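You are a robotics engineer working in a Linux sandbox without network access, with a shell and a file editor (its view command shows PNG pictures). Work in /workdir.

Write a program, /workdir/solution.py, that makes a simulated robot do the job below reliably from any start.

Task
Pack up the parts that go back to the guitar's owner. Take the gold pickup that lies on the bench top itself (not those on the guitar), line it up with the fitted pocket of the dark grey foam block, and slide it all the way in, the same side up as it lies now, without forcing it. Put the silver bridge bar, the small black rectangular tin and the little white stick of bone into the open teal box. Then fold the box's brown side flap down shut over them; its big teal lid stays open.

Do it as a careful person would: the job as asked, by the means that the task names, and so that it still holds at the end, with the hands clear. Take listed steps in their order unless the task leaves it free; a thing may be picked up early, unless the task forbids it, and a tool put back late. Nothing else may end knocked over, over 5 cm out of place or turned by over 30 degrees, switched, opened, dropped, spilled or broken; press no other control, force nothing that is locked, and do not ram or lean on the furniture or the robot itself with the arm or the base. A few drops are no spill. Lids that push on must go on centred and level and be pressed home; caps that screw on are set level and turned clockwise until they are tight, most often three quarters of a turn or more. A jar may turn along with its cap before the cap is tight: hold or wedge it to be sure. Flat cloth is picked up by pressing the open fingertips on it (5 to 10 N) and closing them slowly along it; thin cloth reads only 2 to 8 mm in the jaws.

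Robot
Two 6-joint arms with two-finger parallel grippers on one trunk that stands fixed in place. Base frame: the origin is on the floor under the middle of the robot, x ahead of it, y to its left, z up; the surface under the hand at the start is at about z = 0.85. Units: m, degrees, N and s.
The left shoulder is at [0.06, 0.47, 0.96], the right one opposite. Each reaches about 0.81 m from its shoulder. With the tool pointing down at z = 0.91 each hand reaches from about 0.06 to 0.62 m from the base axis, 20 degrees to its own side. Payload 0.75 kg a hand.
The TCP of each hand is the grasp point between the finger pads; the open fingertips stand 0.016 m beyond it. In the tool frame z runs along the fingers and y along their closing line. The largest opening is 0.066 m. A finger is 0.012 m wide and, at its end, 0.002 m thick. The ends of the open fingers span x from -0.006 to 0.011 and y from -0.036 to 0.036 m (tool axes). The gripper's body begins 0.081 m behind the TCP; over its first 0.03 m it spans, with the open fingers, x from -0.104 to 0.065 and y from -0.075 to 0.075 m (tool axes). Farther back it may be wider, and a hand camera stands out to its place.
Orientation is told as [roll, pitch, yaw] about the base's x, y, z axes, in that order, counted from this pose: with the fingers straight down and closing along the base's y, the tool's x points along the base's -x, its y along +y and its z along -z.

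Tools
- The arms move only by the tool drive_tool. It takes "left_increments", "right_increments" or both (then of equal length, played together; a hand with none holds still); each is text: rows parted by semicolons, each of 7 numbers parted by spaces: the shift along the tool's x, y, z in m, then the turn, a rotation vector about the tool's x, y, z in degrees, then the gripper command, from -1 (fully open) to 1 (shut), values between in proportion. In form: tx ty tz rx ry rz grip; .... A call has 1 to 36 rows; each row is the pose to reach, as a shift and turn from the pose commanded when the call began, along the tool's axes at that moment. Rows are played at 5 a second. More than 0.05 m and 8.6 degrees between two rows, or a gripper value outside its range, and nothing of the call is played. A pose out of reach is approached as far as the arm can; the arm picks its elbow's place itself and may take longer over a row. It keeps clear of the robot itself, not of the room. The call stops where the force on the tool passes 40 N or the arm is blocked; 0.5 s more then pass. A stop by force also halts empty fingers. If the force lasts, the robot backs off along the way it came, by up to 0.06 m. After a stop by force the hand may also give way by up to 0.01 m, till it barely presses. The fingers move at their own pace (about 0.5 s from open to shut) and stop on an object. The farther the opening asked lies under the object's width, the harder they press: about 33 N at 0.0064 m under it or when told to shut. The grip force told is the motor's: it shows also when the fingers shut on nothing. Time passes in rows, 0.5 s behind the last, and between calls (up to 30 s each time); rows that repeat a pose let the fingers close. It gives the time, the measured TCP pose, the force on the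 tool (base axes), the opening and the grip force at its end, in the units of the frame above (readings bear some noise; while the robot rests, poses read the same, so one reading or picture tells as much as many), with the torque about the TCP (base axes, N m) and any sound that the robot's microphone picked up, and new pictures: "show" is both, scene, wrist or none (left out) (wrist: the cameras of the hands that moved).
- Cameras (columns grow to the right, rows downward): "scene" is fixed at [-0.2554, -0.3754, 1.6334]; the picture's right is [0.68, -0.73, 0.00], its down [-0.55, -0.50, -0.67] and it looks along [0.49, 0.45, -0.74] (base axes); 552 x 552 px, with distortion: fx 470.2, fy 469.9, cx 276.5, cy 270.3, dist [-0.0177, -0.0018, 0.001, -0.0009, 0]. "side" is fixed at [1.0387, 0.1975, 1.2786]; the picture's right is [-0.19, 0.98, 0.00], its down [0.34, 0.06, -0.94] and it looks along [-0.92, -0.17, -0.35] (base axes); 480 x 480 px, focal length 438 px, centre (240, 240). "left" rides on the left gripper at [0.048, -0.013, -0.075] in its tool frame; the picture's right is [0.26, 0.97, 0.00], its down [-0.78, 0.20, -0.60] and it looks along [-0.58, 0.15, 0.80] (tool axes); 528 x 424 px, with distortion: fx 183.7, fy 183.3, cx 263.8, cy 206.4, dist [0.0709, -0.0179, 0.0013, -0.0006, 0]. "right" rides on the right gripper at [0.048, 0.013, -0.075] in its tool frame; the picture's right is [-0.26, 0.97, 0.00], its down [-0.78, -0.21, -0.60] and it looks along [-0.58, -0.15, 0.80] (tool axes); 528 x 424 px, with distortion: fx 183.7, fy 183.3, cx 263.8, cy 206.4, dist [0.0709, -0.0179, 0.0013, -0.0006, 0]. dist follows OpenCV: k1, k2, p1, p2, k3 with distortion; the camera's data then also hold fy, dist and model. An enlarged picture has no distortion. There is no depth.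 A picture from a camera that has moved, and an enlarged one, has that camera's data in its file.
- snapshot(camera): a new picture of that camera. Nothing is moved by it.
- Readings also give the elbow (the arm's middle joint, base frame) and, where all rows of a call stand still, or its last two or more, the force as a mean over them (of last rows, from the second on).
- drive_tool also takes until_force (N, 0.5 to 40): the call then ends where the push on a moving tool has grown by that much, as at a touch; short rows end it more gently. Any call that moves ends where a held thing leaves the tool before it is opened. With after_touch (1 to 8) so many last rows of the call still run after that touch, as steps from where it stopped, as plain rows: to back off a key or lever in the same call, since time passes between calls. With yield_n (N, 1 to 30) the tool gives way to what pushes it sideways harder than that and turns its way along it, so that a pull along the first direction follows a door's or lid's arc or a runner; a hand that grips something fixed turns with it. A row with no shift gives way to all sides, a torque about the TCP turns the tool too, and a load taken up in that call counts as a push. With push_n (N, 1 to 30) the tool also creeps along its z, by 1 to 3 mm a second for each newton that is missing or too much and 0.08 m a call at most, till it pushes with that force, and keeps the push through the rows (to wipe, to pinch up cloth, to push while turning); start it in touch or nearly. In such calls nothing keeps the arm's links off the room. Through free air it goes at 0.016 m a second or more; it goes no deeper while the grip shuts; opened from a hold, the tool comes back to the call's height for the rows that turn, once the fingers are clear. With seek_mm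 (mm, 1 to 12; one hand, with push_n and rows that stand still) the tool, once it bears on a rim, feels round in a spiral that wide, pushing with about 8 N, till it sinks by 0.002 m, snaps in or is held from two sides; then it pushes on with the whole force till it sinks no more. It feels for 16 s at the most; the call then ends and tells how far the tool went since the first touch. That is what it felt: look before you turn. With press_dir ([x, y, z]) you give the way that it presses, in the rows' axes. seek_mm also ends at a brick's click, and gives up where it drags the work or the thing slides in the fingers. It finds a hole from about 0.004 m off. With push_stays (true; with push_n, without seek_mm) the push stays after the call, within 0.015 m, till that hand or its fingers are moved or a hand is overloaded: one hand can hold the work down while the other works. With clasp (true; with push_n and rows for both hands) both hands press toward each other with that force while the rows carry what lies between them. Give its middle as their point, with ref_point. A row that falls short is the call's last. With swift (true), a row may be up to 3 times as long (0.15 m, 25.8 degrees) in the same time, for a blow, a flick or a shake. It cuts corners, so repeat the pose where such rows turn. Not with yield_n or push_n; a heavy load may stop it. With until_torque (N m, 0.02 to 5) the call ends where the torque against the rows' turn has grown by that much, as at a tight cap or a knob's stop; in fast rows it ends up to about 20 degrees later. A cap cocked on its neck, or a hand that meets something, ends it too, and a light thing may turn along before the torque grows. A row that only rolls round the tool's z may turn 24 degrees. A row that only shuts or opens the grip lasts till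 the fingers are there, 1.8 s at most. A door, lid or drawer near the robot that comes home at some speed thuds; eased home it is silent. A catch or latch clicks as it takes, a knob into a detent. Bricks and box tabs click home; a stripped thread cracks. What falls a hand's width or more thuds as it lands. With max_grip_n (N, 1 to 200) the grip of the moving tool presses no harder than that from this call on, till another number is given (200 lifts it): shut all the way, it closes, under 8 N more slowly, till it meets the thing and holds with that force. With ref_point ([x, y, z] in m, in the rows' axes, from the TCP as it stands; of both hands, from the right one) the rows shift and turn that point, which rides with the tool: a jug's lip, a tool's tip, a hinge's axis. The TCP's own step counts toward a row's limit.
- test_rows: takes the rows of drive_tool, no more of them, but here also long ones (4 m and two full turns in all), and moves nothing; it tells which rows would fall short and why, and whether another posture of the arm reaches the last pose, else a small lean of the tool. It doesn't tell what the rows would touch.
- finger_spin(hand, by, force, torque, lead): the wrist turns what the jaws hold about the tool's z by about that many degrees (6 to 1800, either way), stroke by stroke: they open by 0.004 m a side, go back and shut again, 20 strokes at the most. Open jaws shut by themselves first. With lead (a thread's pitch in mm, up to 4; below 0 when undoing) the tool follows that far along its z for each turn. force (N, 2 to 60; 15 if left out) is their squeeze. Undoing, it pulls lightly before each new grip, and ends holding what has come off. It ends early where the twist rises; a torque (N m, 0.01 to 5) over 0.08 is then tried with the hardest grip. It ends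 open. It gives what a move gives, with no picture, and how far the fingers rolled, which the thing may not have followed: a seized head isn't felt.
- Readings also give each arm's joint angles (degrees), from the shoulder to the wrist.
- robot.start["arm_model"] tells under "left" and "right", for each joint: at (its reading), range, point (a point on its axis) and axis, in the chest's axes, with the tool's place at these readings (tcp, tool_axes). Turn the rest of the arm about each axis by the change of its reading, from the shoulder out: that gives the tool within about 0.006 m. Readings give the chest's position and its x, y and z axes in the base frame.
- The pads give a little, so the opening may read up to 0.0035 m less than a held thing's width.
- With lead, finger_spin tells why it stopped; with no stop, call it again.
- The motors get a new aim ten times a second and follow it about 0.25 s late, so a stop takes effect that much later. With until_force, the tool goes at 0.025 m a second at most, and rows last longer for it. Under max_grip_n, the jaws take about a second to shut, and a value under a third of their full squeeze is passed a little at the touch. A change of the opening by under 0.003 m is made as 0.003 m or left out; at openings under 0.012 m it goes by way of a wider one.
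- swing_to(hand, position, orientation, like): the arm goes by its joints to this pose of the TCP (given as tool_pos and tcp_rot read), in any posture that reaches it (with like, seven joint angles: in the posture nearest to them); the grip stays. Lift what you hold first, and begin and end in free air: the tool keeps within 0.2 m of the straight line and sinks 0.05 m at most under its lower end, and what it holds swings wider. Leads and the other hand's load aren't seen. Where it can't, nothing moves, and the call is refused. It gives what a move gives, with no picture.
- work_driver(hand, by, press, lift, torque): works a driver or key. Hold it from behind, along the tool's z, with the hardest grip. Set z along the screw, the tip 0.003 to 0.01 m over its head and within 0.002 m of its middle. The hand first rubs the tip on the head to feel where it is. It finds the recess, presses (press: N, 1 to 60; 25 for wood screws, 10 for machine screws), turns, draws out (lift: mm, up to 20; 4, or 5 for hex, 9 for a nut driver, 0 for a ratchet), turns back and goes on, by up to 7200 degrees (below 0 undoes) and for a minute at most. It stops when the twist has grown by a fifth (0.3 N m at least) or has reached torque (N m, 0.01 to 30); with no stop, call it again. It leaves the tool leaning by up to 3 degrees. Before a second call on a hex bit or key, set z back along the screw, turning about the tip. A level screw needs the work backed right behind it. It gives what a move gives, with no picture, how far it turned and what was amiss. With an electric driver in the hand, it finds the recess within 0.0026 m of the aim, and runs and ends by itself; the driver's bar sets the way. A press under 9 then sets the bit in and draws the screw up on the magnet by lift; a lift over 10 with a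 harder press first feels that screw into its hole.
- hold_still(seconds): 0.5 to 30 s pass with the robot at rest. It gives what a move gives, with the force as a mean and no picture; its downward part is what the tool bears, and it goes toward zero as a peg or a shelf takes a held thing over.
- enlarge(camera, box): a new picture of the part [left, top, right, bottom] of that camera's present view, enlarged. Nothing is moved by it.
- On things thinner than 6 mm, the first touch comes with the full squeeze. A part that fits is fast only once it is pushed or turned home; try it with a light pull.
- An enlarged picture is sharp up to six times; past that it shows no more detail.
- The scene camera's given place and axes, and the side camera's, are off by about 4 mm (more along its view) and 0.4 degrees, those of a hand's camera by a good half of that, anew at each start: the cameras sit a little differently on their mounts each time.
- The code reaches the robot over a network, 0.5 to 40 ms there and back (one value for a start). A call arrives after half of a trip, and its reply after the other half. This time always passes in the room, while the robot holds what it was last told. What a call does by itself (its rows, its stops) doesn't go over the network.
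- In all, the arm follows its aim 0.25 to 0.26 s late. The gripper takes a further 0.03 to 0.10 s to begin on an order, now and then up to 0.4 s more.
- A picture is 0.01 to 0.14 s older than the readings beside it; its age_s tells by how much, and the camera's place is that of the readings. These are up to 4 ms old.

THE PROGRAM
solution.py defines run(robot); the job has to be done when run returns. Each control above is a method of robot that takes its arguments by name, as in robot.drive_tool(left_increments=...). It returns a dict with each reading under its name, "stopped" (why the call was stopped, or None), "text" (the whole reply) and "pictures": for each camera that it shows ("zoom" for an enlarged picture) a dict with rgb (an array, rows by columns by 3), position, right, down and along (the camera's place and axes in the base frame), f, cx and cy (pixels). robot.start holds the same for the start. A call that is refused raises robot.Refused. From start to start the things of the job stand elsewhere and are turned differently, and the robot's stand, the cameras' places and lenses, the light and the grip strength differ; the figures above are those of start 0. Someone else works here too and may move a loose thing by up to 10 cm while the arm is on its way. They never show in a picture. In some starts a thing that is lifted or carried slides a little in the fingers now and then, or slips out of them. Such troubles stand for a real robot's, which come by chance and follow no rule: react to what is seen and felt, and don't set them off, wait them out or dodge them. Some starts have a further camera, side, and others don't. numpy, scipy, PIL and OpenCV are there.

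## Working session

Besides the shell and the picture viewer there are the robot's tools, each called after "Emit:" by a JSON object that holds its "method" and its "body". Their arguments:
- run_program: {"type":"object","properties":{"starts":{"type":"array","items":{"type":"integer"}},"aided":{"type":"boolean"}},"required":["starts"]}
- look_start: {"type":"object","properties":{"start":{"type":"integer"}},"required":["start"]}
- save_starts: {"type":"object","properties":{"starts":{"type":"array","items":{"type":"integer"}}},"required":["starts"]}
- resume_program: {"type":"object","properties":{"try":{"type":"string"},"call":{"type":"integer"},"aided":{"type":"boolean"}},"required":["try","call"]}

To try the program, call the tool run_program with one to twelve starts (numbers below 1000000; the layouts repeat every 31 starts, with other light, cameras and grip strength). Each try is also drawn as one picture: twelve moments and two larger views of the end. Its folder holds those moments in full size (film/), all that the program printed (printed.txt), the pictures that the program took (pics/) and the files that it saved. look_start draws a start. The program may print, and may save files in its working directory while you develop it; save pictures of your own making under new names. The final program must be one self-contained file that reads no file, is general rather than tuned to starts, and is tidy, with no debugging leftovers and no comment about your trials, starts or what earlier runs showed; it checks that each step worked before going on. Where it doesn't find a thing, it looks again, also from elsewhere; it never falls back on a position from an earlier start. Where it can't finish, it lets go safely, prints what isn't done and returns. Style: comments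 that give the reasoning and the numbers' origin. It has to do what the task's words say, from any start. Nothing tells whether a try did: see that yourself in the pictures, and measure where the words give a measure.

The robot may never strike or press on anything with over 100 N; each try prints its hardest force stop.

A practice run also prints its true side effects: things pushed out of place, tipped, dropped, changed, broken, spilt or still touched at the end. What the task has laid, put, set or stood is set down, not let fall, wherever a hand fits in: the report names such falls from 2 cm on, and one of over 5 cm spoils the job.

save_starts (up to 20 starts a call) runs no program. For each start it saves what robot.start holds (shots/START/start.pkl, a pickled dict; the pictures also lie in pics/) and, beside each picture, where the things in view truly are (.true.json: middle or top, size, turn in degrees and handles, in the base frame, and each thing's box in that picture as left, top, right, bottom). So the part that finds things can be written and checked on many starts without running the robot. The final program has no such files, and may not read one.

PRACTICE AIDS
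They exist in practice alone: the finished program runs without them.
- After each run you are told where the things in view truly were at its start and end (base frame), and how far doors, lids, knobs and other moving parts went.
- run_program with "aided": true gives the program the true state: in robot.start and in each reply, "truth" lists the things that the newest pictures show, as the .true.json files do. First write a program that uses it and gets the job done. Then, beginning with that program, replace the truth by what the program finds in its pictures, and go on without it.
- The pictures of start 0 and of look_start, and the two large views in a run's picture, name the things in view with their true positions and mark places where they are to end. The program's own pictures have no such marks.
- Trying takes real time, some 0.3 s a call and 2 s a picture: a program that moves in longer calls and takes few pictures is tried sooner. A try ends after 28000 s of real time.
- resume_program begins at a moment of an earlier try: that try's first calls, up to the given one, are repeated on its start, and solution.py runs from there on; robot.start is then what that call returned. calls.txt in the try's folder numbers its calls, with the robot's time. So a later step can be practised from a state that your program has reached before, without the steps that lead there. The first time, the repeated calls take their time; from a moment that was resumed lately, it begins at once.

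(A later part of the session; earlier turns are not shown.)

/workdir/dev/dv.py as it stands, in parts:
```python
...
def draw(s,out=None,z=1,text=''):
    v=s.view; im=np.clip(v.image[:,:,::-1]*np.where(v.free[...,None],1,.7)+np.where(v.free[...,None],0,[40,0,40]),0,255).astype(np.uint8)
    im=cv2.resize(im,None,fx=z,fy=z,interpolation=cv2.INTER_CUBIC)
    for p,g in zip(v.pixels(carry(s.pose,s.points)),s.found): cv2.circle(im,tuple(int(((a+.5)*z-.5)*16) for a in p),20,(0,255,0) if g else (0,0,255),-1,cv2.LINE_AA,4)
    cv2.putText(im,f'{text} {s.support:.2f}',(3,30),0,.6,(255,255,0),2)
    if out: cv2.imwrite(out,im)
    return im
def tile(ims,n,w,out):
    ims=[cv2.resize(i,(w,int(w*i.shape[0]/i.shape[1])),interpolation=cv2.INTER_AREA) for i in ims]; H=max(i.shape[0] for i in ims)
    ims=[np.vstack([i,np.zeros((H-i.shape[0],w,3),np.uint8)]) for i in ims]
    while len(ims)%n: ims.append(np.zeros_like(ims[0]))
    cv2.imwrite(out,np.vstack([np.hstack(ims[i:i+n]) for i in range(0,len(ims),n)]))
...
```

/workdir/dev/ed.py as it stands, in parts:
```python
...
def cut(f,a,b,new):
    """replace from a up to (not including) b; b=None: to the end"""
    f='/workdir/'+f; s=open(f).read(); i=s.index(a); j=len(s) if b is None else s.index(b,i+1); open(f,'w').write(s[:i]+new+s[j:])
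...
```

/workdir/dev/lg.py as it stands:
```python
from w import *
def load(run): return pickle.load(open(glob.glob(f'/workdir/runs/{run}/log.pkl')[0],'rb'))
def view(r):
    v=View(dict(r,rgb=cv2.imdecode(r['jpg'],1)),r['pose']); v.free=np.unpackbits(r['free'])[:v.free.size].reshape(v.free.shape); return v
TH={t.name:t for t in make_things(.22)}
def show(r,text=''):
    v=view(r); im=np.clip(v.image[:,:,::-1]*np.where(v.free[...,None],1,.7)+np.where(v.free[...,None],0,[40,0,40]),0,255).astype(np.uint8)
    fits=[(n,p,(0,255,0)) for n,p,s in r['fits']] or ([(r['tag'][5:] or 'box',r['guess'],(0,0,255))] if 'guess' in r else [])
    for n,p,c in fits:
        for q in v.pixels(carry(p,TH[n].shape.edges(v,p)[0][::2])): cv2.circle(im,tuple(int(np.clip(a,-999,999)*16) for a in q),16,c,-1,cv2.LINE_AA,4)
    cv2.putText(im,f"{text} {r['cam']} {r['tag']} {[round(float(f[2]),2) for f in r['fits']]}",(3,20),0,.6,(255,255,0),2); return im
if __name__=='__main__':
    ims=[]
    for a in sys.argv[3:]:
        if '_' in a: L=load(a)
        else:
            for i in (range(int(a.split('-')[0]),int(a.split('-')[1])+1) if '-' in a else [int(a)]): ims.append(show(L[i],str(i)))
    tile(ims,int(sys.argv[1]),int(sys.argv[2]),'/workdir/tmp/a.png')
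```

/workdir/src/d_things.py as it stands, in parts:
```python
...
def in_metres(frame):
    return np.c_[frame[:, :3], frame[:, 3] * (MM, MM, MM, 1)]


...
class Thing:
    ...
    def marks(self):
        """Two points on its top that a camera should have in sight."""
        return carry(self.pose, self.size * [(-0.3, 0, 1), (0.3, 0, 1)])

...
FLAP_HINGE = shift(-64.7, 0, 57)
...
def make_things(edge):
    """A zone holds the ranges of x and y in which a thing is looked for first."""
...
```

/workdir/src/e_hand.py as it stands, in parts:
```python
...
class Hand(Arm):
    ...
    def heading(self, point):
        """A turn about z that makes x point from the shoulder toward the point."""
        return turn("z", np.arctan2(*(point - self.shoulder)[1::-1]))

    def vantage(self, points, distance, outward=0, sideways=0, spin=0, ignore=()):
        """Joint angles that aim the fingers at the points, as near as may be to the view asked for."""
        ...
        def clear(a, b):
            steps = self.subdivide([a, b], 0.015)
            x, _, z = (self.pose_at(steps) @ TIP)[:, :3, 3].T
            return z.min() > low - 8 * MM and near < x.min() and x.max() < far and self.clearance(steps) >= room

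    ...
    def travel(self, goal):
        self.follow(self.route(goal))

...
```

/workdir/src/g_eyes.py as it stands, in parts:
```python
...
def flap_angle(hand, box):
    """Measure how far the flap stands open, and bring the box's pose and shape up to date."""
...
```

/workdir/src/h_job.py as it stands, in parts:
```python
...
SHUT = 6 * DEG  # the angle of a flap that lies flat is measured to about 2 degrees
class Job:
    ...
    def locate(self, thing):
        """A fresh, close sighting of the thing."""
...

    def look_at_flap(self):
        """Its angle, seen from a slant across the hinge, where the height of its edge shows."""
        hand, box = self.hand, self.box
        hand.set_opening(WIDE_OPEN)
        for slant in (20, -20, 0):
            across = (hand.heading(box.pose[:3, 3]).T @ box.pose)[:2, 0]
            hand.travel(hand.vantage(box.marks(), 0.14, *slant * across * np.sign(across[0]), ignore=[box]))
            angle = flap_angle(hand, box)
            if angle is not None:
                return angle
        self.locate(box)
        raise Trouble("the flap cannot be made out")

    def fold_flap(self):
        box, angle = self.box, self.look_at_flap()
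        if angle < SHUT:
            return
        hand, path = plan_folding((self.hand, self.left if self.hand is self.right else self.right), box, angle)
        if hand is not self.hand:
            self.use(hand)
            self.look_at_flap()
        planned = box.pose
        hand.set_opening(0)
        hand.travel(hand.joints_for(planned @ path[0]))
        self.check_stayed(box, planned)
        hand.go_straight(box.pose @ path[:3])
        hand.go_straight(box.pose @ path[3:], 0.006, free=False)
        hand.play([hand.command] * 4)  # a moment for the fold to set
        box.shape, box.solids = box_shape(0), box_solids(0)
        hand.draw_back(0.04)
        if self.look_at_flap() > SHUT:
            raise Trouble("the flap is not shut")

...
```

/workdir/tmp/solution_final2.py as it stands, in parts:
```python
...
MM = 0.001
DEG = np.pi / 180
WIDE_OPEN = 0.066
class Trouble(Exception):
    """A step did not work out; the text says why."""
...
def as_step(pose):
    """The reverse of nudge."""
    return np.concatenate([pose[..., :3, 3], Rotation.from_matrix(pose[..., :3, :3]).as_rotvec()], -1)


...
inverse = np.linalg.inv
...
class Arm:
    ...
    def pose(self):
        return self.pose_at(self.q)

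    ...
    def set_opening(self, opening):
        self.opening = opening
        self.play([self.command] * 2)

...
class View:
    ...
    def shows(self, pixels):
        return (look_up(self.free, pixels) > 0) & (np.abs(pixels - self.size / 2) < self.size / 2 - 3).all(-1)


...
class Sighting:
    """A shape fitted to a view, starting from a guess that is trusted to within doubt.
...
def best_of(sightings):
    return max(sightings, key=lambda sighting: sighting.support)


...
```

```bash
cd /workdir && cat src/c_view.py && cat dev/hook.py && cat dev/w.py dev/dv.py
```

```text
# ----------------------------------------------------------------------------
# Pictures, and fitting the edges of a known shape to them
# ----------------------------------------------------------------------------

def camera_pose(picture):
    pose = shift(*picture["position"])
    axes = np.array([picture["right"], picture["down"], picture["along"]], float).T
    pose[:3, :3] = Rotation.from_matrix(axes).as_matrix()
    return pose


class View:
    """An enlarged picture, which is a plain pinhole one, with its camera's pose."""

    def __init__(self, picture, pose):
        self.image = cv2.GaussianBlur(picture["rgb"].astype(np.float32), (0, 0), 0.8)
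        self.size = np.array(self.image.shape[1::-1])
        self.focal, self.centre = picture["f"], np.array([picture["cx"], picture["cy"]])
        self.pose = pose
        self.free = np.ones(self.image.shape[:2], np.uint8)  # 0 where something is in the way
        self.foreign = np.zeros(self.image.shape[:2], bool)  # where the thing looked for cannot be

    def pixels(self, points):
        local = (points - self.pose[:3, 3]) @ self.pose[:3, :3]
        return local[..., :2] / np.maximum(local[..., 2:], MM) * self.focal + self.centre

    def scale(self, point):
        """Pixels per metre at that point."""
        return self.focal / max((point - self.pose[:3, 3]) @ self.pose[:3, 2], 0.02)

    def bench_x(self):
        """For each pixel, the x at which its ray meets the bench top."""
        u, v = np.meshgrid(*((np.arange(n) - c) / self.focal for n, c in zip(self.size, self.centre)))
        x, _, z = np.tensordot(self.pose[:3, :3], [u, v, np.ones_like(u)], 1)
        return self.pose[0, 3] + x * (TABLE - self.pose[2, 3]) / np.minimum(z, -1e-6)

    def hide(self, points):
        """Mark the points' convex hull as in the way, as far as it lies 10 mm or more before the lens."""
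        depth = (points - self.pose[:3, 3]) @ self.pose[:3, 2] - 10 * MM
        front, back = grid(np.flatnonzero(depth > 0), np.flatnonzero(depth <= 0))
        share = depth[front] / (depth[front] - depth[back])
        points = np.vstack([points[depth > 0], points[front] + share[:, None] * (points[back] - points[front])])
        if len(points):
            cv2.fillConvexPoly(self.free, cv2.convexHull(self.pixels(points).astype(np.int32)), 0)

    def shows(self, pixels):
        return (look_up(self.free, pixels) > 0) & (np.abs(pixels - self.size / 2) < self.size / 2 - 3).all(-1)


class Camera:
    def __init__(self, robot, name):
        self.robot, self.name = robot, name
        picture = robot.start["pictures"][name]
        self.plain = View(picture, camera_pose(picture))

    def zoom(self, points):
        """An enlarged picture that just holds the points, as far as they are in sight."""
        size = self.plain.size
        pixels = np.clip(self.plain.pixels(points), 0, size)
        low, high = pixels.min(0), pixels.max(0)
        extent = size * np.clip(((high - low) / size).max(), 1 / 6, 0.9)  # sharp up to six times
        corner = np.clip((low + high - extent) / 2, 0, size - extent)
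        reply = self.robot.enlarge(camera=self.name, box=[int(v) for v in (*corner, *corner + extent)])
        return View(reply["pictures"]["zoom"], self.plain.pose)


def look_up(image, pixels):
    column, row = np.moveaxis((pixels + 0.5).astype(np.int32), -1, 0)
    return image[np.clip(row, 0, image.shape[0] - 1), np.clip(column, 0, image.shape[1] - 1)]


# A paint says how the logarithms of red, green and blue rise on stepping onto a face,
# in either of two ways. Steps of logarithms do not change with exposure or colour
# cast. The weights make a clear edge come to about 1.
BRIGHTER, REDDER, GREENER = np.array([(1, 1, 1), (5, 0, -5), (-4, 4, 0)])
PAINTS = np.array([(1.3 * BRIGHTER, -1.3 * BRIGHTER),
                   (-0.6 * BRIGHTER, 0.3 * BRIGHTER),  # the floor behind it may be darker still
                   (2 * BRIGHTER, 2 * BRIGHTER),
                   (REDDER, BRIGHTER),  # the card's inside may be lit to white
                   (REDDER, GREENER),  # gold is greener than the bench's wooden edge
                   (GREENER, GREENER),
                   (-0.6 * BRIGHTER, -GREENER),  # black is no darker than teal, but less green
                   (0.5 * BRIGHTER, -0.5 * BRIGHTER)], np.float32)  # a mirror may be either
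ANY, DARK, LIGHT, BROWN, GOLD, TEAL, BLACK, SILVER = range(8)


class Shape:
    """A thing as painted flat faces (given in mm), sampled along their edges.

    An edge counts only where another paint or the background lies beyond it, which
    keeps the many inner edges of the small parts out. Blanks only hide other faces.
    """

    def __init__(self, faces, blanks=(), spacing=1.2):
        self.tolerance = 0.4 * spacing * MM
        samples, triangles = [], []
        for index, (corners, paint) in enumerate([*faces, *blanks]):
            corners = np.array(corners, float)
            triangles += [(*corners[0], *b, *c, index, paint) for b, c in zip(corners[1:], corners[2:])]
            for a, b in zip(corners, np.roll(corners, -1, 0)) if index < len(faces) else ():
                length = np.linalg.norm(b - a)
                along, inward = (b - a) / length, corners.mean(0) - a
                inward -= along * (inward @ along)
                samples += [(*point, *along, *inward / np.linalg.norm(inward), index, paint)
                            for point in np.linspace(a, b, 2 * round(length / spacing) + 1)[1::2]]
        samples, triangles = np.array(samples), np.array(triangles)
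        self.points, self.along, self.inward = samples[:, :3] * MM, samples[:, 3:6], samples[:, 6:9]
        self.face, self.paint = samples[:, 9:].T.astype(int)
        self.triangles = triangles[:, :9].reshape(-1, 3, 3) * MM
        self.owners = np.vstack([triangles[:, 9:], [-1, -1]])  # face and paint; last: background

    def first_hit(self, eye, points):
        """Face and paint that each ray from eye meets first (Moeller-Trumbore)."""
        a, b, c = np.moveaxis(self.triangles, 1, 0)
        rays, across = points - eye, np.cross(eye - a, b - a)
        det = rays @ np.cross(c - a, b - a).T + 1e-30
        u, v = rays @ np.cross(c - a, eye - a).T / det, rays @ across.T / det
        far = ((c - a) * across).sum(-1) / det
        far = np.where((u >= 0) & (v >= 0) & (u + v <= 1) & (far > 0), far, np.inf)
        return self.owners[np.c_[far, np.full(len(far), 1e9)].argmin(1)].T

    def edges(self, view, pose):
        """The edge points that count in this view, their paints, and the way onto their face."""
        eye = (inverse(pose) @ view.pose)[:3, 3]
        across = np.cross(self.along, self.points - eye)
        across /= np.linalg.norm(across, axis=1, keepdims=True) + 1e-12
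        across *= np.where((across * self.inward).sum(1, keepdims=True) < 0, -1, 1)
        own = self.first_hit(eye, self.points + 0.5 * MM * self.inward)[0] == self.face
        counts = own & (self.first_hit(eye, self.points - self.tolerance * across)[1] != self.paint)
        return self.points[counts], self.paint[counts], self.along[counts], across[counts]


def find_edges(view, shape, pose, reach):
    """Search across each edge of the shape, reach metres each way, for the picture's edge.

    Gives the shape's points, the edge normals and edge pixels, and how clear each edge is.
    """
    edges = shape.edges(view, pose)
    shown = view.shows(view.pixels(carry(pose, edges[0])))
    points, paint, along, across = (part[shown] for part in edges)
    if not len(points):
        return points, np.zeros((0, 2)), np.zeros((0, 2)), np.zeros(0)
    at, along, across = (view.pixels(carry(pose, points + 0.1 * MM * d)) for d in (0, along, across))
    along = (along - at) / (np.linalg.norm(along - at, axis=1, keepdims=True) + 1e-9)
    normal = along[:, ::-1] * [1, -1]
    normal *= np.where(((across - at) * normal).sum(1, keepdims=True) < 0, -1, 1)
    span = int(np.clip(np.ceil(reach * view.scale(pose[:3, 3])), 2, 60))
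    wide = max(4, span // 2)  # half pixels; a far search looks for broad steps, not for print
    steps = np.arange(-2 * span - wide, 2 * span + wide + 1) / 2
    line = at[:, None] + normal[:, None] * steps[:, None]
    profile = np.mean([cv2.remap(view.image, (line + side * along[:, None]).astype(np.float32), None,
                                 cv2.INTER_LINEAR, borderMode=cv2.BORDER_REPLICATE)
                       for side in (-2, 0, 2)], 0)

    def step(values, half):
        return np.roll(values, -half, 1)[:, wide:-wide] - np.roll(values, half, 1)[:, wide:-wide]

    slope = np.sqrt((step(profile, 1) ** 2).mean(-1))  # grey levels a pixel
    levels = np.log(profile + 10) @ PAINTS[paint].swapaxes(1, 2)
    rise = np.minimum(step(levels, 4), step(levels, wide)).max(-1)
    clear = np.minimum(slope, 25) * np.where(np.isin(paint, (ANY, SILVER))[:, None], 1, np.clip(rise / 0.3, 0, 1))
    # Silver's spots are far clearer than its outline and must not draw it inward.
    clear[paint == SILVER] = np.minimum(clear[paint == SILVER], 6) * np.exp(-0.3 * steps[wide:-wide] / span)
    # Gold has inner edges close to its outline: take the first change of hue from outside.
    hue = profile[..., :1] - profile[..., 1:]
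    change = np.minimum(np.maximum.accumulate(np.abs(hue - hue[:, :1]).max(-1), 1), 30)
    slope[paint == GOLD] = clear[paint == GOLD] = 1.5 * step(change, 1)[paint == GOLD]
    steps, rows = steps[wide:-wide], np.arange(len(points))
    best = (clear * np.exp(-(steps / span) ** 2)).argmax(1).clip(1, len(steps) - 2)
    weight = np.clip((clear[rows, best] - 1.5) / 3, 0, 1)
    for _ in range(4):  # the leaning toward near edges has shifted the peak: climb back
        best = (best - 1 + np.argmax([slope[rows, best + k] for k in (-1, 0, 1)], 0)).clip(1, len(steps) - 2)
    left, peak, right = (slope[rows, best + k] for k in (-1, 0, 1))
    between = np.clip(0.25 * (right - left) / (np.abs(2 * peak - left - right) + 1e-6), -0.25, 0.25)
    return points, normal, at + normal * (steps[best] + between)[:, None], weight


class Sighting:
    """A shape fitted to a view, starting from a guess that is trusted to within doubt.

    doubt: standard deviations of three shifts and three turns in the shape's own axes.
    Leaves pose, its covariance, and support: the share of edge points that were found.
    """

    def __init__(self, view, shape, guess, doubt, reach, least=0.2):
        self.view, self.shape, self.guess, self.pose = view, shape, guess, guess
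        prior = np.diag(1 / np.square(doubt))
        for span in np.geomspace(reach, 0.6 * MM, 7):
            points, normal, found, weight = find_edges(view, shape, self.pose, span)
            scale = view.scale(self.pose[:3, 3])
            noise = max(0.5, 0.2 * span * scale)
            for _ in range(4):  # Gauss-Newton steps with Cauchy weights
                to_camera = inverse(view.pose) @ self.pose
                x, y, z = carry(to_camera, points).T
                miss = ((found - view.pixels(carry(self.pose, points))) * normal).sum(1)
                pull = np.c_[normal, -(normal[:, 0] * x + normal[:, 1] * y) / z]
                pull = pull * (view.focal / z)[:, None] @ to_camera[:3, :3]
                jacobian = np.c_[pull, np.cross(points, pull)]
                # Neighbouring points share their errors: about five count as one.
                weighted = jacobian.T * weight / (noise ** 2 + miss ** 2) / 5
                self.covariance = inverse(weighted @ jacobian + prior)
                self.pose = self.pose @ nudge(self.covariance @ (
                    weighted @ miss - prior @ as_step(inverse(guess) @ self.pose)))
        self.points = points
        self.found = (np.abs(miss) < max(1.0, shape.tolerance * scale)) & (weight > 0.3)
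        # Hidden edges count neither for nor against a fit, but the middle of its top must not look foreign.
        ridge = shape.points * (0.9, 0.3, 0) + (0, 0, shape.points[:, 2].max())
        fitting = 1 - look_up(view.foreign, view.pixels(carry(self.pose, ridge))).mean()
        self.support = fitting * self.found.sum() / max(len(points), least * len(shape.points))


def best_of(sightings):
    return max(sightings, key=lambda sighting: sighting.support)


def likely_poses(view, shape, cells, yaws, grain, count):
    """Try the shape lying level on every cell at every yaw; return the best few poses and scores.

    Each edge is probed a grain inside and a grain outside for the step of its paint.
    """
    cells = cells[view.shows(view.pixels(cells))]
    if not len(cells):
        return []
    blur = 0.3 * grain * view.scale(cells.mean(0))
    smooth = np.log(cv2.GaussianBlur(view.image, (0, 0), blur) + 10)
    levels = (smooth @ PAINTS.swapaxes(1, 2)[:, None]).transpose(3, 1, 2, 0)
    # The silver bar is best told by its dark spots: contrast in every direction at once.
    spots = cv2.cornerMinEigenVal(smooth.mean(-1), int(3 * blur) * 2 + 1)
    levels[..., SILVER] += np.minimum(12 * blur * np.sqrt(np.abs(spots)), 1)
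    levels = levels.reshape(2, -1)
    projection = (np.array([[view.focal, 0, view.centre[0]], [0, view.focal, view.centre[1]], [0, 0, 1]])
                  @ view.pose[:3, :3].T).T
    scores = np.zeros((len(cells), len(yaws)))
    patches = (cells[:, :2] // 0.12) @ [100, 1]  # within a patch the same edges show
    for patch in np.unique(patches):
        near = patches == patch
        origins = ((cells[near] - view.pose[:3, 3]) @ projection).T.astype(np.float32)[..., None]
        for k, yaw in enumerate(yaws):
            edges = shape.edges(view, shift(*cells[near].mean(0)) @ turn("z", yaw))
            points, paint, _, across = (part[::len(part) // 40 + 1] for part in edges)
            rise, shown = 0, True
            for side in (1, -1):
                probes = carry(turn("z", yaw), points + side * grain * across) @ projection
                u, v, w = origins + probes.T.astype(np.float32)[:, None]
                u, v = (u / w + 0.5).astype(np.int32), (v / w + 0.5).astype(np.int32)
                index = v * view.size[0] + u
                shown &= (u >= 0) & (u < view.size[0]) & (v >= 0) & (v < view.size[1])
                shown &= view.free.take(index, mode="clip") > 0
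                rise += side * levels.take(index * len(PAINTS) + paint, axis=1, mode="clip")
            rise = rise.max(0).clip(-0.5, 1)
            scores[near, k] = (rise * shown).sum(1) / np.maximum(shown.sum(1), 0.7 * len(points))
    poses = []
    for _ in range(count):
        cell, k = np.unravel_index(scores.argmax(), scores.shape)
        poses.append((shift(*cells[cell]) @ turn("z", yaws[k]), scores[cell, k]))
        distance = np.linalg.norm(cells - cells[cell], axis=1)
        scores[np.ix_(distance < 4 * grain, np.cos(yaws - yaws[k]) > 0.9)] = -1
        scores[distance < 15 * grain] *= 0.93  # so that one patch of clutter does not take up all the tries
    return poses


# ---- dev hooks
import pickle, traceback, time
np.set_printoptions(suppress=True, linewidth=200, precision=1)
NAMES={'box':'pickup box','foam block':'foam tray pocket','pickup':'new neck pickup','bridge':'nickel guitar bridge','tin':'pick tin','bone':'bone nut blank'}
LOG=[]; TRUTH={}; RAW={}; STATE={'tag':'','t':0}
def note_truth(r):
    for x in r.get('truth') or []:
        if x['name'] in('box flap','box lid','pick tin lid'):
            if abs(RAW.get(x['name'],x['now'])-x['now'])>1: print('   truth',x['name'],x['now'])
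            RAW[x['name']]=x['now']
        if x['name']=='new neck pickup': RAW['pu']=(x['foot_top_z'],x['tilt'])
        if x['name']=='foam tray pocket': RAW['fz']=(x.get('top') or x.get('centre'))[2]
        for k,n in NAMES.items():
            if x['name']==n:
                T=flat(*(x.get('centre') or x['top'])[:2],x['yaw']*DEG)
                if k in TRUTH and np.linalg.norm((T-TRUTH[k])[:2,3])>.0025: print('   truth moved',k,(T-TRUTH[k])[:2,3]/MM,'yaw',round((yaw_of(T)-yaw_of(TRUTH[k]))/DEG),x.get('foot_top_z'),x.get('tilt'))
                TRUTH[k]=T
class Tap:
    def __init__(s,robot): s.Refused=robot.Refused; s.r=robot; s.start=robot.start; note_truth(robot.start)
    def enlarge(s,**k):
        r=s.r.enlarge(**k); note_truth(r); STATE['pic']=r['pictures']['zoom']; STATE['n']=STATE.get('n',0)+1; return r
    def drive_tool(s,**k):
        r=s.r.drive_tool(**k); STATE['t']=r['time']; STATE['last']=r
        if r['stopped']: print('   STOPPED',r['stopped'])
        return r
    def __getattr__(s,n): return getattr(s.r,n)
_zoom=Camera.zoom
def zoom(self,points):
    v=_zoom(self,points); p=STATE['pic']
    v.rec=dict(tag=STATE['tag'],cam=self.name,jpg=cv2.imencode('.png',p['rgb'])[1],f=p['f'],cx=p['cx'],cy=p['cy'],pose=v.pose.copy(),truth=dict(TRUTH),fits=[],free=None,t=STATE['t']); LOG.append(v)
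    if len(LOG)>4: LOG[-5].image=None
    return v
Camera.zoom=zoom
def dump():
    for v in LOG: v.rec['free']=np.packbits(v.free)
    pickle.dump(MOVES,open('moves.pkl','wb')); LOG[0].rec['edge']=STATE['edge']
    pickle.dump([v.rec for v in LOG],open('log.pkl','wb'))
def err(name,pose):
    if name not in TRUTH: return ''
    d=as_step(inverse(TRUTH[name])@pose); y=d[5]/DEG
    if name not in('box','foam block'): y=(yaw_of(pose)-yaw_of(TRUTH[name]))/DEG; y=(y+90)%180-90
    return f'err {(pose-TRUTH[name])[:3,3]/MM} yaw {y:.1f}'
_spot=spot
def spot(hand,thing,radius=.03):
    STATE['tag']='spot '+thing.name; g=thing.pose; seen=thing.seen_by is hand; f=_spot(hand,thing,radius); r=LOG[-1].rec; r.update(seen=seen,handled=thing.handled,guess=g,radius=radius,motors=hand.motors.copy(),mount=hand.mount.copy(),offset=hand.offset.copy(),width=hand.width,calibrated=hand.calibrated,load=hand.load and hand.load.name)
    if f: r['fits'].append((thing.name,f.pose,f.support))
    print(f'  [{len(LOG)-1}] t{STATE["t"]:.0f} {hand.side[0]} spot {thing.name}',f'{f.support:.2f}{" tipped" if f.shape in thing.tipped else ""} d{(f.pose-g)[:3,3]/MM} {err(thing.name,f.pose)}' if f else 'NONE'); return f
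def wrap(cls,name,after):
    f=getattr(cls,name)
    def g(self,*a,**k):
        STATE['tag']=name; r=f(self,*a,**k); after(self,r,*a,**k); return r
    setattr(cls,name,g)
wrap(Hand,'sight_fingers',lambda s,r:print('  fingers',s.side,r.pose[:3,3]/MM,round(r.support,2)))
wrap(Arm,'calibrate',lambda s,r:print('  calib',r[0]/DEG,'worst %.1f'%r[2]))
_sl=sight_load
def sight_load(hand):
    STATE['tag']='load'; g=hand.pose@hand.hold
    try: p=_sl(hand)
    finally: LOG[-1].rec.update(held=g,tool=hand.pose)
    rel=inverse(hand.things[1].pose)@p; s=[f.support for f in FITS[-20:] if f.pose is p][0]; LOG[-1].rec['fits'].append(('pickup',p,s))
    e=Rotation.from_matrix(rel[:3,:3]).as_euler('xyz',degrees=True); h=inverse(TIP@DOWN)@hand.hold
    print(f'  [{len(LOG)-1}] load {s:.2f} hold',h[:3,3]/MM,Rotation.from_matrix(h[:3,:3]).as_euler('xyz',degrees=True),'in foam',rel[:3,3]/MM,e,RAW.get('pu'),RAW.get('fz')); return p
FITS=[]
wrap(Sighting,'__init__',lambda s,r,*a,**k:(FITS.append(s),FITS.__delitem__(slice(0,-40))))
_is=is_seated
def is_seated(hand,pickup,foam):
    STATE['tag']='seated'; r=_is(hand,pickup,foam); f=FITS[-1]; LOG[-1].rec['fits'].append(('pickup',f.pose,f.support)); LOG[-1].rec['foam']=foam
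    print(f'  [{len(LOG)-1}] seated {r} {f.support:.2f} h {height_in_pocket(f.pose,foam)/MM:.1f}',RAW.get('pu')); return r
MOVES=[]
wrap(Arm,'play',lambda s,r,c:MOVES.append(dict(side=s.side,commands=np.array(c),motors=s.motors.copy(),slack=s.slack.copy(),droop=s.lags[:,0].copy(),band=s.lags[:,1].copy(),load=s.load and s.load.name,z=s.pose[2,3],F=STATE['last'][s.side+'_contact_force'],t=STATE['t'])))
wrap(Arm,'touch_down',lambda s,r,q:print('  touch miss',s.miss(q)/MM,'F',STATE['last'][s.side+'_contact_force']))
wrap(Arm,'set_opening',lambda s,r,o:o or print(f'  grip {s.width/MM:.1f}'))
def after_follow(s,r,path,stride=0,free=True):
    if not free and stride!=.005: print('  contact move miss',s.miss(path[-1])/MM,'F',STATE['last'][s.side+'_contact_force'])
wrap(Arm,'follow',after_follow)

_sweep=sweep
def sweep(thing,things,zone,look,hand=None):
    STATE['tag']='sweep '+thing.name; p=_sweep(thing,things,zone,look,hand); r=LOG[-1].rec; r.update(handled=thing.handled,zone=zone,calibrated=hand and hand.calibrated)
    if p is not None: r['fits'].append((thing.name,p,0))
    print(f'  [{len(LOG)-1}] sweep {r["cam"]} {thing.name}',err(thing.name,p) if p is not None else 'NONE'); return p
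_fa=flap_angle
def flap_angle(hand,box):
    STATE['tag']='flap'; g=box.pose
    try: a=_fa(hand,box); print(f'  [{len(LOG)-1}] flap',a and round(a/DEG,1),RAW.get('box flap'),'box',err('box',box.pose)); return a
    finally: LOG[-1].rec.update(guess=g,flap=RAW.get('box flap'))
_persist=Job.persist
def persist(self,step,*a,**k):
    print('==',step.__name__,[x.name for x in a if hasattr(x,'name')],'t',STATE['t'],'cpu %.0f'%time.process_time()); r=_persist(self,step,*a,**k)
    if not r: print('== FAILED')
    return r
Job.persist=persist
def run(robot):
    job=Job(Tap(robot))
    STATE['edge']=job.box.zone[0,0]+.01
    try: print('UNDONE',job.run(),RAW,'t',STATE['t'])
    except Exception: traceback.print_exc(file=__import__('sys').stdout)
    finally: dump(); print((' '*70+'\n')*36)
from dv import *
exec(src('d','e'))
NAMES={'box':'pickup box','foam block':'foam tray pocket','pickup':'new neck pickup','bridge':'nickel guitar bridge','tin':'pick tin','bone':'bone nut blank'}
def truth(st):
    out={}
    for f in glob.glob(f'/workdir/shots/{st}/pics/*.true.json'):
        t=json.load(open(f)); t=t if isinstance(t,list) else t['things']
        for x in t:
            for k,n in NAMES.items():
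                if x['name']==n: out[k]=flat(*(x.get('centre') or x['top'])[:2],x['yaw']*DEG)
    return out
def start(st):
    class R: start=pickle.load(open(f'/workdir/shots/{st}/start.pkl','rb'))
    return R
def RUNS(first=9): return [p for p in sorted(glob.glob('/workdir/runs/*/log.pkl')) if int(p.split('/')[-2][:3])>=first]
import sys,pickle,json,glob
def src(*names): return ''.join(open(f).read() for n in names for f in sorted(glob.glob(f'/workdir/src/{n}_*.py')))
exec(src('a','b','c'))
np.set_printoptions(suppress=True,linewidth=200,precision=1)
def pinhole(p,z=2.5,box=None):
    K=np.array([[p['f'],0,p['cx']],[0,p.get('fy',p['f']),p['cy']],[0,0,1]]); H,W=p['rgb'].shape[:2]; l,t,r,b=box or (0,0,W,H)
    K2=np.array([[p['f']*z,0,(p['cx']-l)*z],[0,p['f']*z,(p['cy']-t)*z],[0,0,1]])
    m=cv2.initUndistortRectifyMap(K,np.array(p.get('dist',[0]*5),float),None,K2,(int((r-l)*z),int((b-t)*z)),cv2.CV_32FC1)
    return dict(p,rgb=cv2.remap(p['rgb'],*m,cv2.INTER_CUBIC),f=K2[0,0],cx=K2[0,2],cy=K2[1,2])
def draw(s,out=None,z=1,text=''):
    v=s.view; im=np.clip(v.image[:,:,::-1]*np.where(v.free[...,None],1,.7)+np.where(v.free[...,None],0,[40,0,40]),0,255).astype(np.uint8)
    im=cv2.resize(im,None,fx=z,fy=z,interpolation=cv2.INTER_CUBIC)
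    for p,g in zip(v.pixels(carry(s.pose,s.points)),s.found): cv2.circle(im,tuple(int(((a+.5)*z-.5)*16) for a in p),20,(0,255,0) if g else (0,0,255),-1,cv2.LINE_AA,4)
    cv2.putText(im,f'{text} {s.support:.2f}',(3,30),0,.6,(255,255,0),2)
    if out: cv2.imwrite(out,im)
    return im
def tile(ims,n,w,out):
    ims=[cv2.resize(i,(w,int(w*i.shape[0]/i.shape[1])),interpolation=cv2.INTER_AREA) for i in ims]; H=max(i.shape[0] for i in ims)
    ims=[np.vstack([i,np.zeros((H-i.shape[0],w,3),np.uint8)]) for i in ims]
    while len(ims)%n: ims.append(np.zeros_like(ims[0]))
    cv2.imwrite(out,np.vstack([np.hstack(ims[i:i+n]) for i in range(0,len(ims),n)]))
def ba(build,par,sig,views,poses,doubt,reaches,guesses=None,verbose=True):
    """alternate: linearised joint solve of shape parameters and poses"""
    par=np.array(par,float); par0=par.copy(); n=len(par); guesses=guesses or list(poses); poses=list(poses)
    for reach in reaches:
        S=build(par); dP=[]
        for k in range(n):
            for eps in (1e-4,-1e-4):
                p=par.copy(); p[k]+=eps; S2=build(p)
                if len(S2.points)==len(S.points): dP.append((S2.points-S.points)/eps); break
        dP=np.array(dP); Hs=np.diag(1/np.square(sig)); gs=-Hs@(par-par0); keep=[]
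        for v,T,G in zip(views,poses,guesses):
            pts,nr,fd,w=find_edges(v,S,T,reach); idx=[int(np.argmin(np.abs(S.points-p).sum(1))) for p in pts]
            C=inverse(v.pose)@T; x,y,z=carry(C,pts).T; miss=((fd-v.pixels(carry(T,pts)))*nr).sum(1)
            pull=np.c_[nr,-(nr[:,0]*x+nr[:,1]*y)/z]*(v.focal/z)[:,None]@C[:3,:3]; J=np.c_[pull,np.cross(pts,pull)]; K=(dP[:,idx]*pull).sum(-1).T
            W=w/(max(.5,.25*reach*v.scale(T[:3,3]))**2+miss**2)/5; P=np.diag(1/np.square(doubt))
            A=inverse(J.T*W@J+P); B=J.T*W@K; g=J.T*W@miss-P@as_step(inverse(G)@T)
            Hs=Hs+K.T*W@K-B.T@A@B; gs=gs+K.T*W@miss-B.T@A@g; keep.append((A,B,g))
        d=np.linalg.solve(Hs,gs); par=par+d; poses=[T@nudge(A@(g-B@d)) for T,(A,B,g) in zip(poses,keep)]
    if verbose: print(par,'\n+-',np.sqrt(np.diag(inverse(Hs))))
    return par,poses
```

```bash
cd /workdir/dev && OMP_NUM_THREADS=1 python3 lg.py 2 700 055_start3138 60 61 && cd .. && grep -h "\] flap" runs/05*/printed.txt runs/04*/printed.txt | awk '$4<1 && $4>-1 {print $3}' | sort -n | uniq -c | awk '{printf "%s(%s) ", $2, $1}'
```

```text
-2.7(1) -2.0(1) -1.7(1) -1.6(1) -1.3(1) -0.7(1) -0.6(1) -0.4(1) -0.3(1) None(1) 0.8(2) 1.2(1) 1.4(1) 1.5(1) 1.7(2) 2.3(1) 2.9(1) 3.0(1) 3.1(1) 3.3(1) 3.6(1) 4.6(1) 7.5(1) 7.7(1) 7.8(1) 7.9(1) 8.0(2) 8.1(1) 8.2(2) 8.4(2) 8.5(2) 8.6(3) 8.9(1) 9.2(1) 9.3(1) 
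```

View /workdir/tmp/a.png

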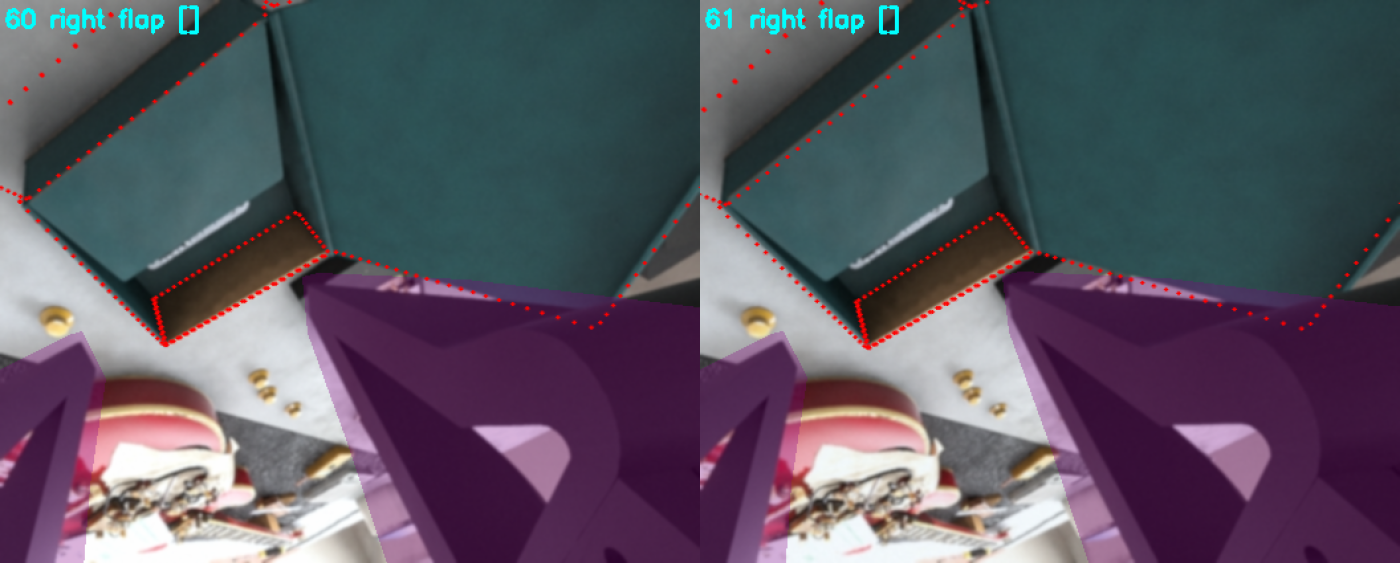

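```bash
cd /workdir/dev && cat > flapdbg.py <<'E'
from lg import *
exec(src('f','g'))
FITS=[]
_i=Sighting.__init__
def init(s,*a,**k): _i(s,*a,**k); FITS.append(s)
Sighting.__init__=init
class H:
    calibrated=True
    def __init__(s,v): s.v=v
    def look(s,p): return s.v
def go(r):
    box=make_things(.22)[0]; box.pose=r['guess']; FITS.clear()
    a=flap_angle(H(view(r)),box); return a,list(FITS)
if __name__=='__main__':
    L=load(sys.argv[1]); ims=[]
    for i in sys.argv[2:]:
        a,F=go(L[int(i)]); b=best_of(F[:7])
        print(a/DEG,[round(f.support,2) for f in F], 'box tilt',Rotation.from_matrix(b.pose[:3,:3]).as_euler('xyz',degrees=True),b.pose[:3,3]/MM,'eye',(inverse(b.pose@in_metres(FLAP_HINGE))@b.view.pose)[:3,3]/MM)
        for f in F[7:]: print('   ',as_step(inverse(b.pose@in_metres(FLAP_HINGE))@f.pose)/[MM,MM,MM,DEG,DEG,DEG],f.support, np.sqrt(f.covariance[4,4])/DEG)
        ims+=[draw(b,z=2),draw(F[7],z=2)]
    tile(ims,2,900,'/workdir/tmp/a.png')
E
OMP_NUM_THREADS=1 python3 flapdbg.py 055_start3138 60
```

```text
8.015822414626264 [np.float64(0.71), np.float64(0.71), np.float64(0.7), np.float64(0.66), np.float64(0.65), np.float64(0.61), np.float64(0.62), np.float64(0.62), np.float64(0.62), np.float64(0.6), np.float64(0.25), np.float64(0.38), np.float64(0.0)] box tilt [-0.1  0.1 64.2] [422.6 -78.6 847.8] eye [-61.4  14.5 191.1]
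    [ 0.6  0.9  0.1  0.1 -8.   0. ] 0.6153846153846154 0.9991380975469837
    [ 0.5  1.   0.2  0.1 -8.   0. ] 0.6153846153846154 0.9989175383404415
    [ 0.5  1.   0.2  0.1 -8.   0. ] 0.5982905982905983 1.0032293457447443
    [ -0.    0.2  -0.1   0.  -57.3   0. ] 0.24786324786324787 1.1659000857631767
    [ -0.   -0.1  -0.   -0.  -62.6   0.1] 0.38461538461538464 0.9191896471612033
    [  -0.    -0.    -0.    -0.  -126.2    0. ] 0.0 14.976336781251671
```

View /workdir/tmp/a.png

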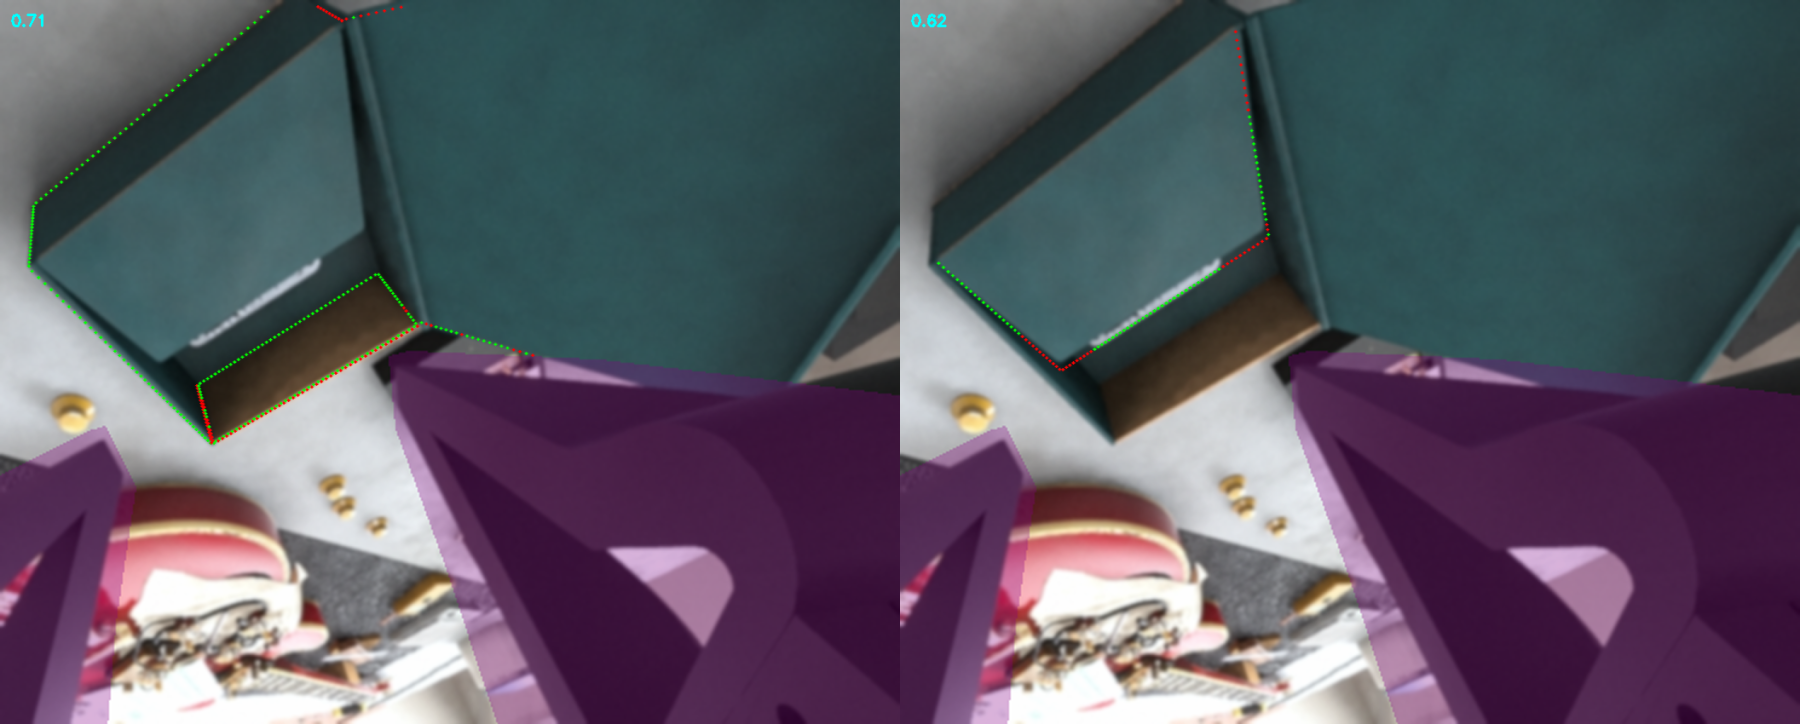

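```bash
cd /workdir/dev && python3 - <<'E'
from ed import *
cut(H,'    def look_at_flap(self):','    def fold_flap(self):','''    def look_at_flap(self):
        """Its angle, seen from a slant across the hinge, where the height of its edge shows."""
        hand, box, angles = self.hand, self.box, []
        hand.set_opening(WIDE_OPEN)
        for slant in (20, -20, 0):
            across = (hand.heading(box.pose[:3, 3]).T @ box.pose)[:2, 0]
            hand.travel(hand.vantage(box.marks(), 0.14, *slant * across * np.sign(across[0]), ignore=[box]))
            angle = flap_angle(hand, box)
            if angle is not None:
                # A light part just beyond a shut flap's edge makes it look ajar, but only from one side.
                if angles or not SHUT < angle < 4 * SHUT:
                    return angle
                angles.append(angle)
        if angles:
            return angles[0]
        self.locate(box)
        raise Trouble("the flap cannot be made out")

''')
E
cat ed.py; sed -n '/def look_at_flap/,/def fold_flap/p' ../src/h_job.py; cat mk.sh; cat s2.sh
```

```text
def sub(f,a,b,n=1):
    f='/workdir/'+f; s=open(f).read(); assert a in s,(f,a); open(f,'w').write(s.replace(a,b,n))
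def cut(f,a,b,new):
    """replace from a up to (not including) b; b=None: to the end"""
    f='/workdir/'+f; s=open(f).read(); i=s.index(a); j=len(s) if b is None else s.index(b,i+1); open(f,'w').write(s[:i]+new+s[j:])
A,B,C,D,E,F,G,H=['src/'+n+'.py' for n in 'a_head b_arm c_view d_things e_hand f_plan g_eyes h_job'.split()]
    def look_at_flap(self):
        """Its angle, seen from a slant across the hinge, where the height of its edge shows."""
        hand, box, angles = self.hand, self.box, []
        hand.set_opening(WIDE_OPEN)
        for slant in (20, -20, 0):
            across = (hand.heading(box.pose[:3, 3]).T @ box.pose)[:2, 0]
            hand.travel(hand.vantage(box.marks(), 0.14, *slant * across * np.sign(across[0]), ignore=[box]))
            angle = flap_angle(hand, box)
            if angle is not None:
                # A light part just beyond a shut flap's edge makes it look ajar, but only from one side.
                if angles or not SHUT < angle < 4 * SHUT:
                    return angle
                angles.append(angle)
        if angles:
            return angles[0]
        self.locate(box)
        raise Trouble("the flap cannot be made out")

    def fold_flap(self):
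#!/bin/sh
cd /workdir; cat src/*.py "$@" > solution.py; python3 -c "import ast;ast.parse(open('solution.py').read())"
#!/bin/sh
for d in /workdir/runs/$1_*; do echo "#### $d"; grep -E "Trouble|STOPPED|FAILED|Traceback|Error|NONE|worst ([4-9]|[0-9][0-9])|truth box lid|truth pick|seated False" $d/printed.txt | grep -v "^Trouble: the .* was stopped" | cut -c1-${2:-110} | head -${3:-20}; done
```

```bash
cd /workdir && cat > dev/slants.py <<'E'

_ff=Job.fold_flap
def fold_flap(self):
    _ff(self)
    hand, box = self.hand, self.box
    for slant in (-20,0):
        across = (hand.heading(box.pose[:3, 3]).T @ box.pose)[:2, 0]
        try: hand.travel(hand.vantage(box.marks(), 0.14, *slant * across * np.sign(across[0]), ignore=[box]))
        except Trouble as t: print('SLANT trouble',slant,t); continue
        a=flap_angle(hand, box); print('SLANT',slant,a and round(a/DEG,1))
Job.fold_flap=fold_flap
E
dev/mk.sh dev/hook.py dev/slants.py; python3 -c "print([(3131+l, (3131+l)%31) for l in (7,14,16,17,18,19,20,21,22,23,25,26)])"
```

```text
[(3138, 7), (3145, 14), (3147, 16), (3148, 17), (3149, 18), (3150, 19), (3151, 20), (3152, 21), (3153, 22), (3154, 23), (3156, 25), (3157, 26)]
```

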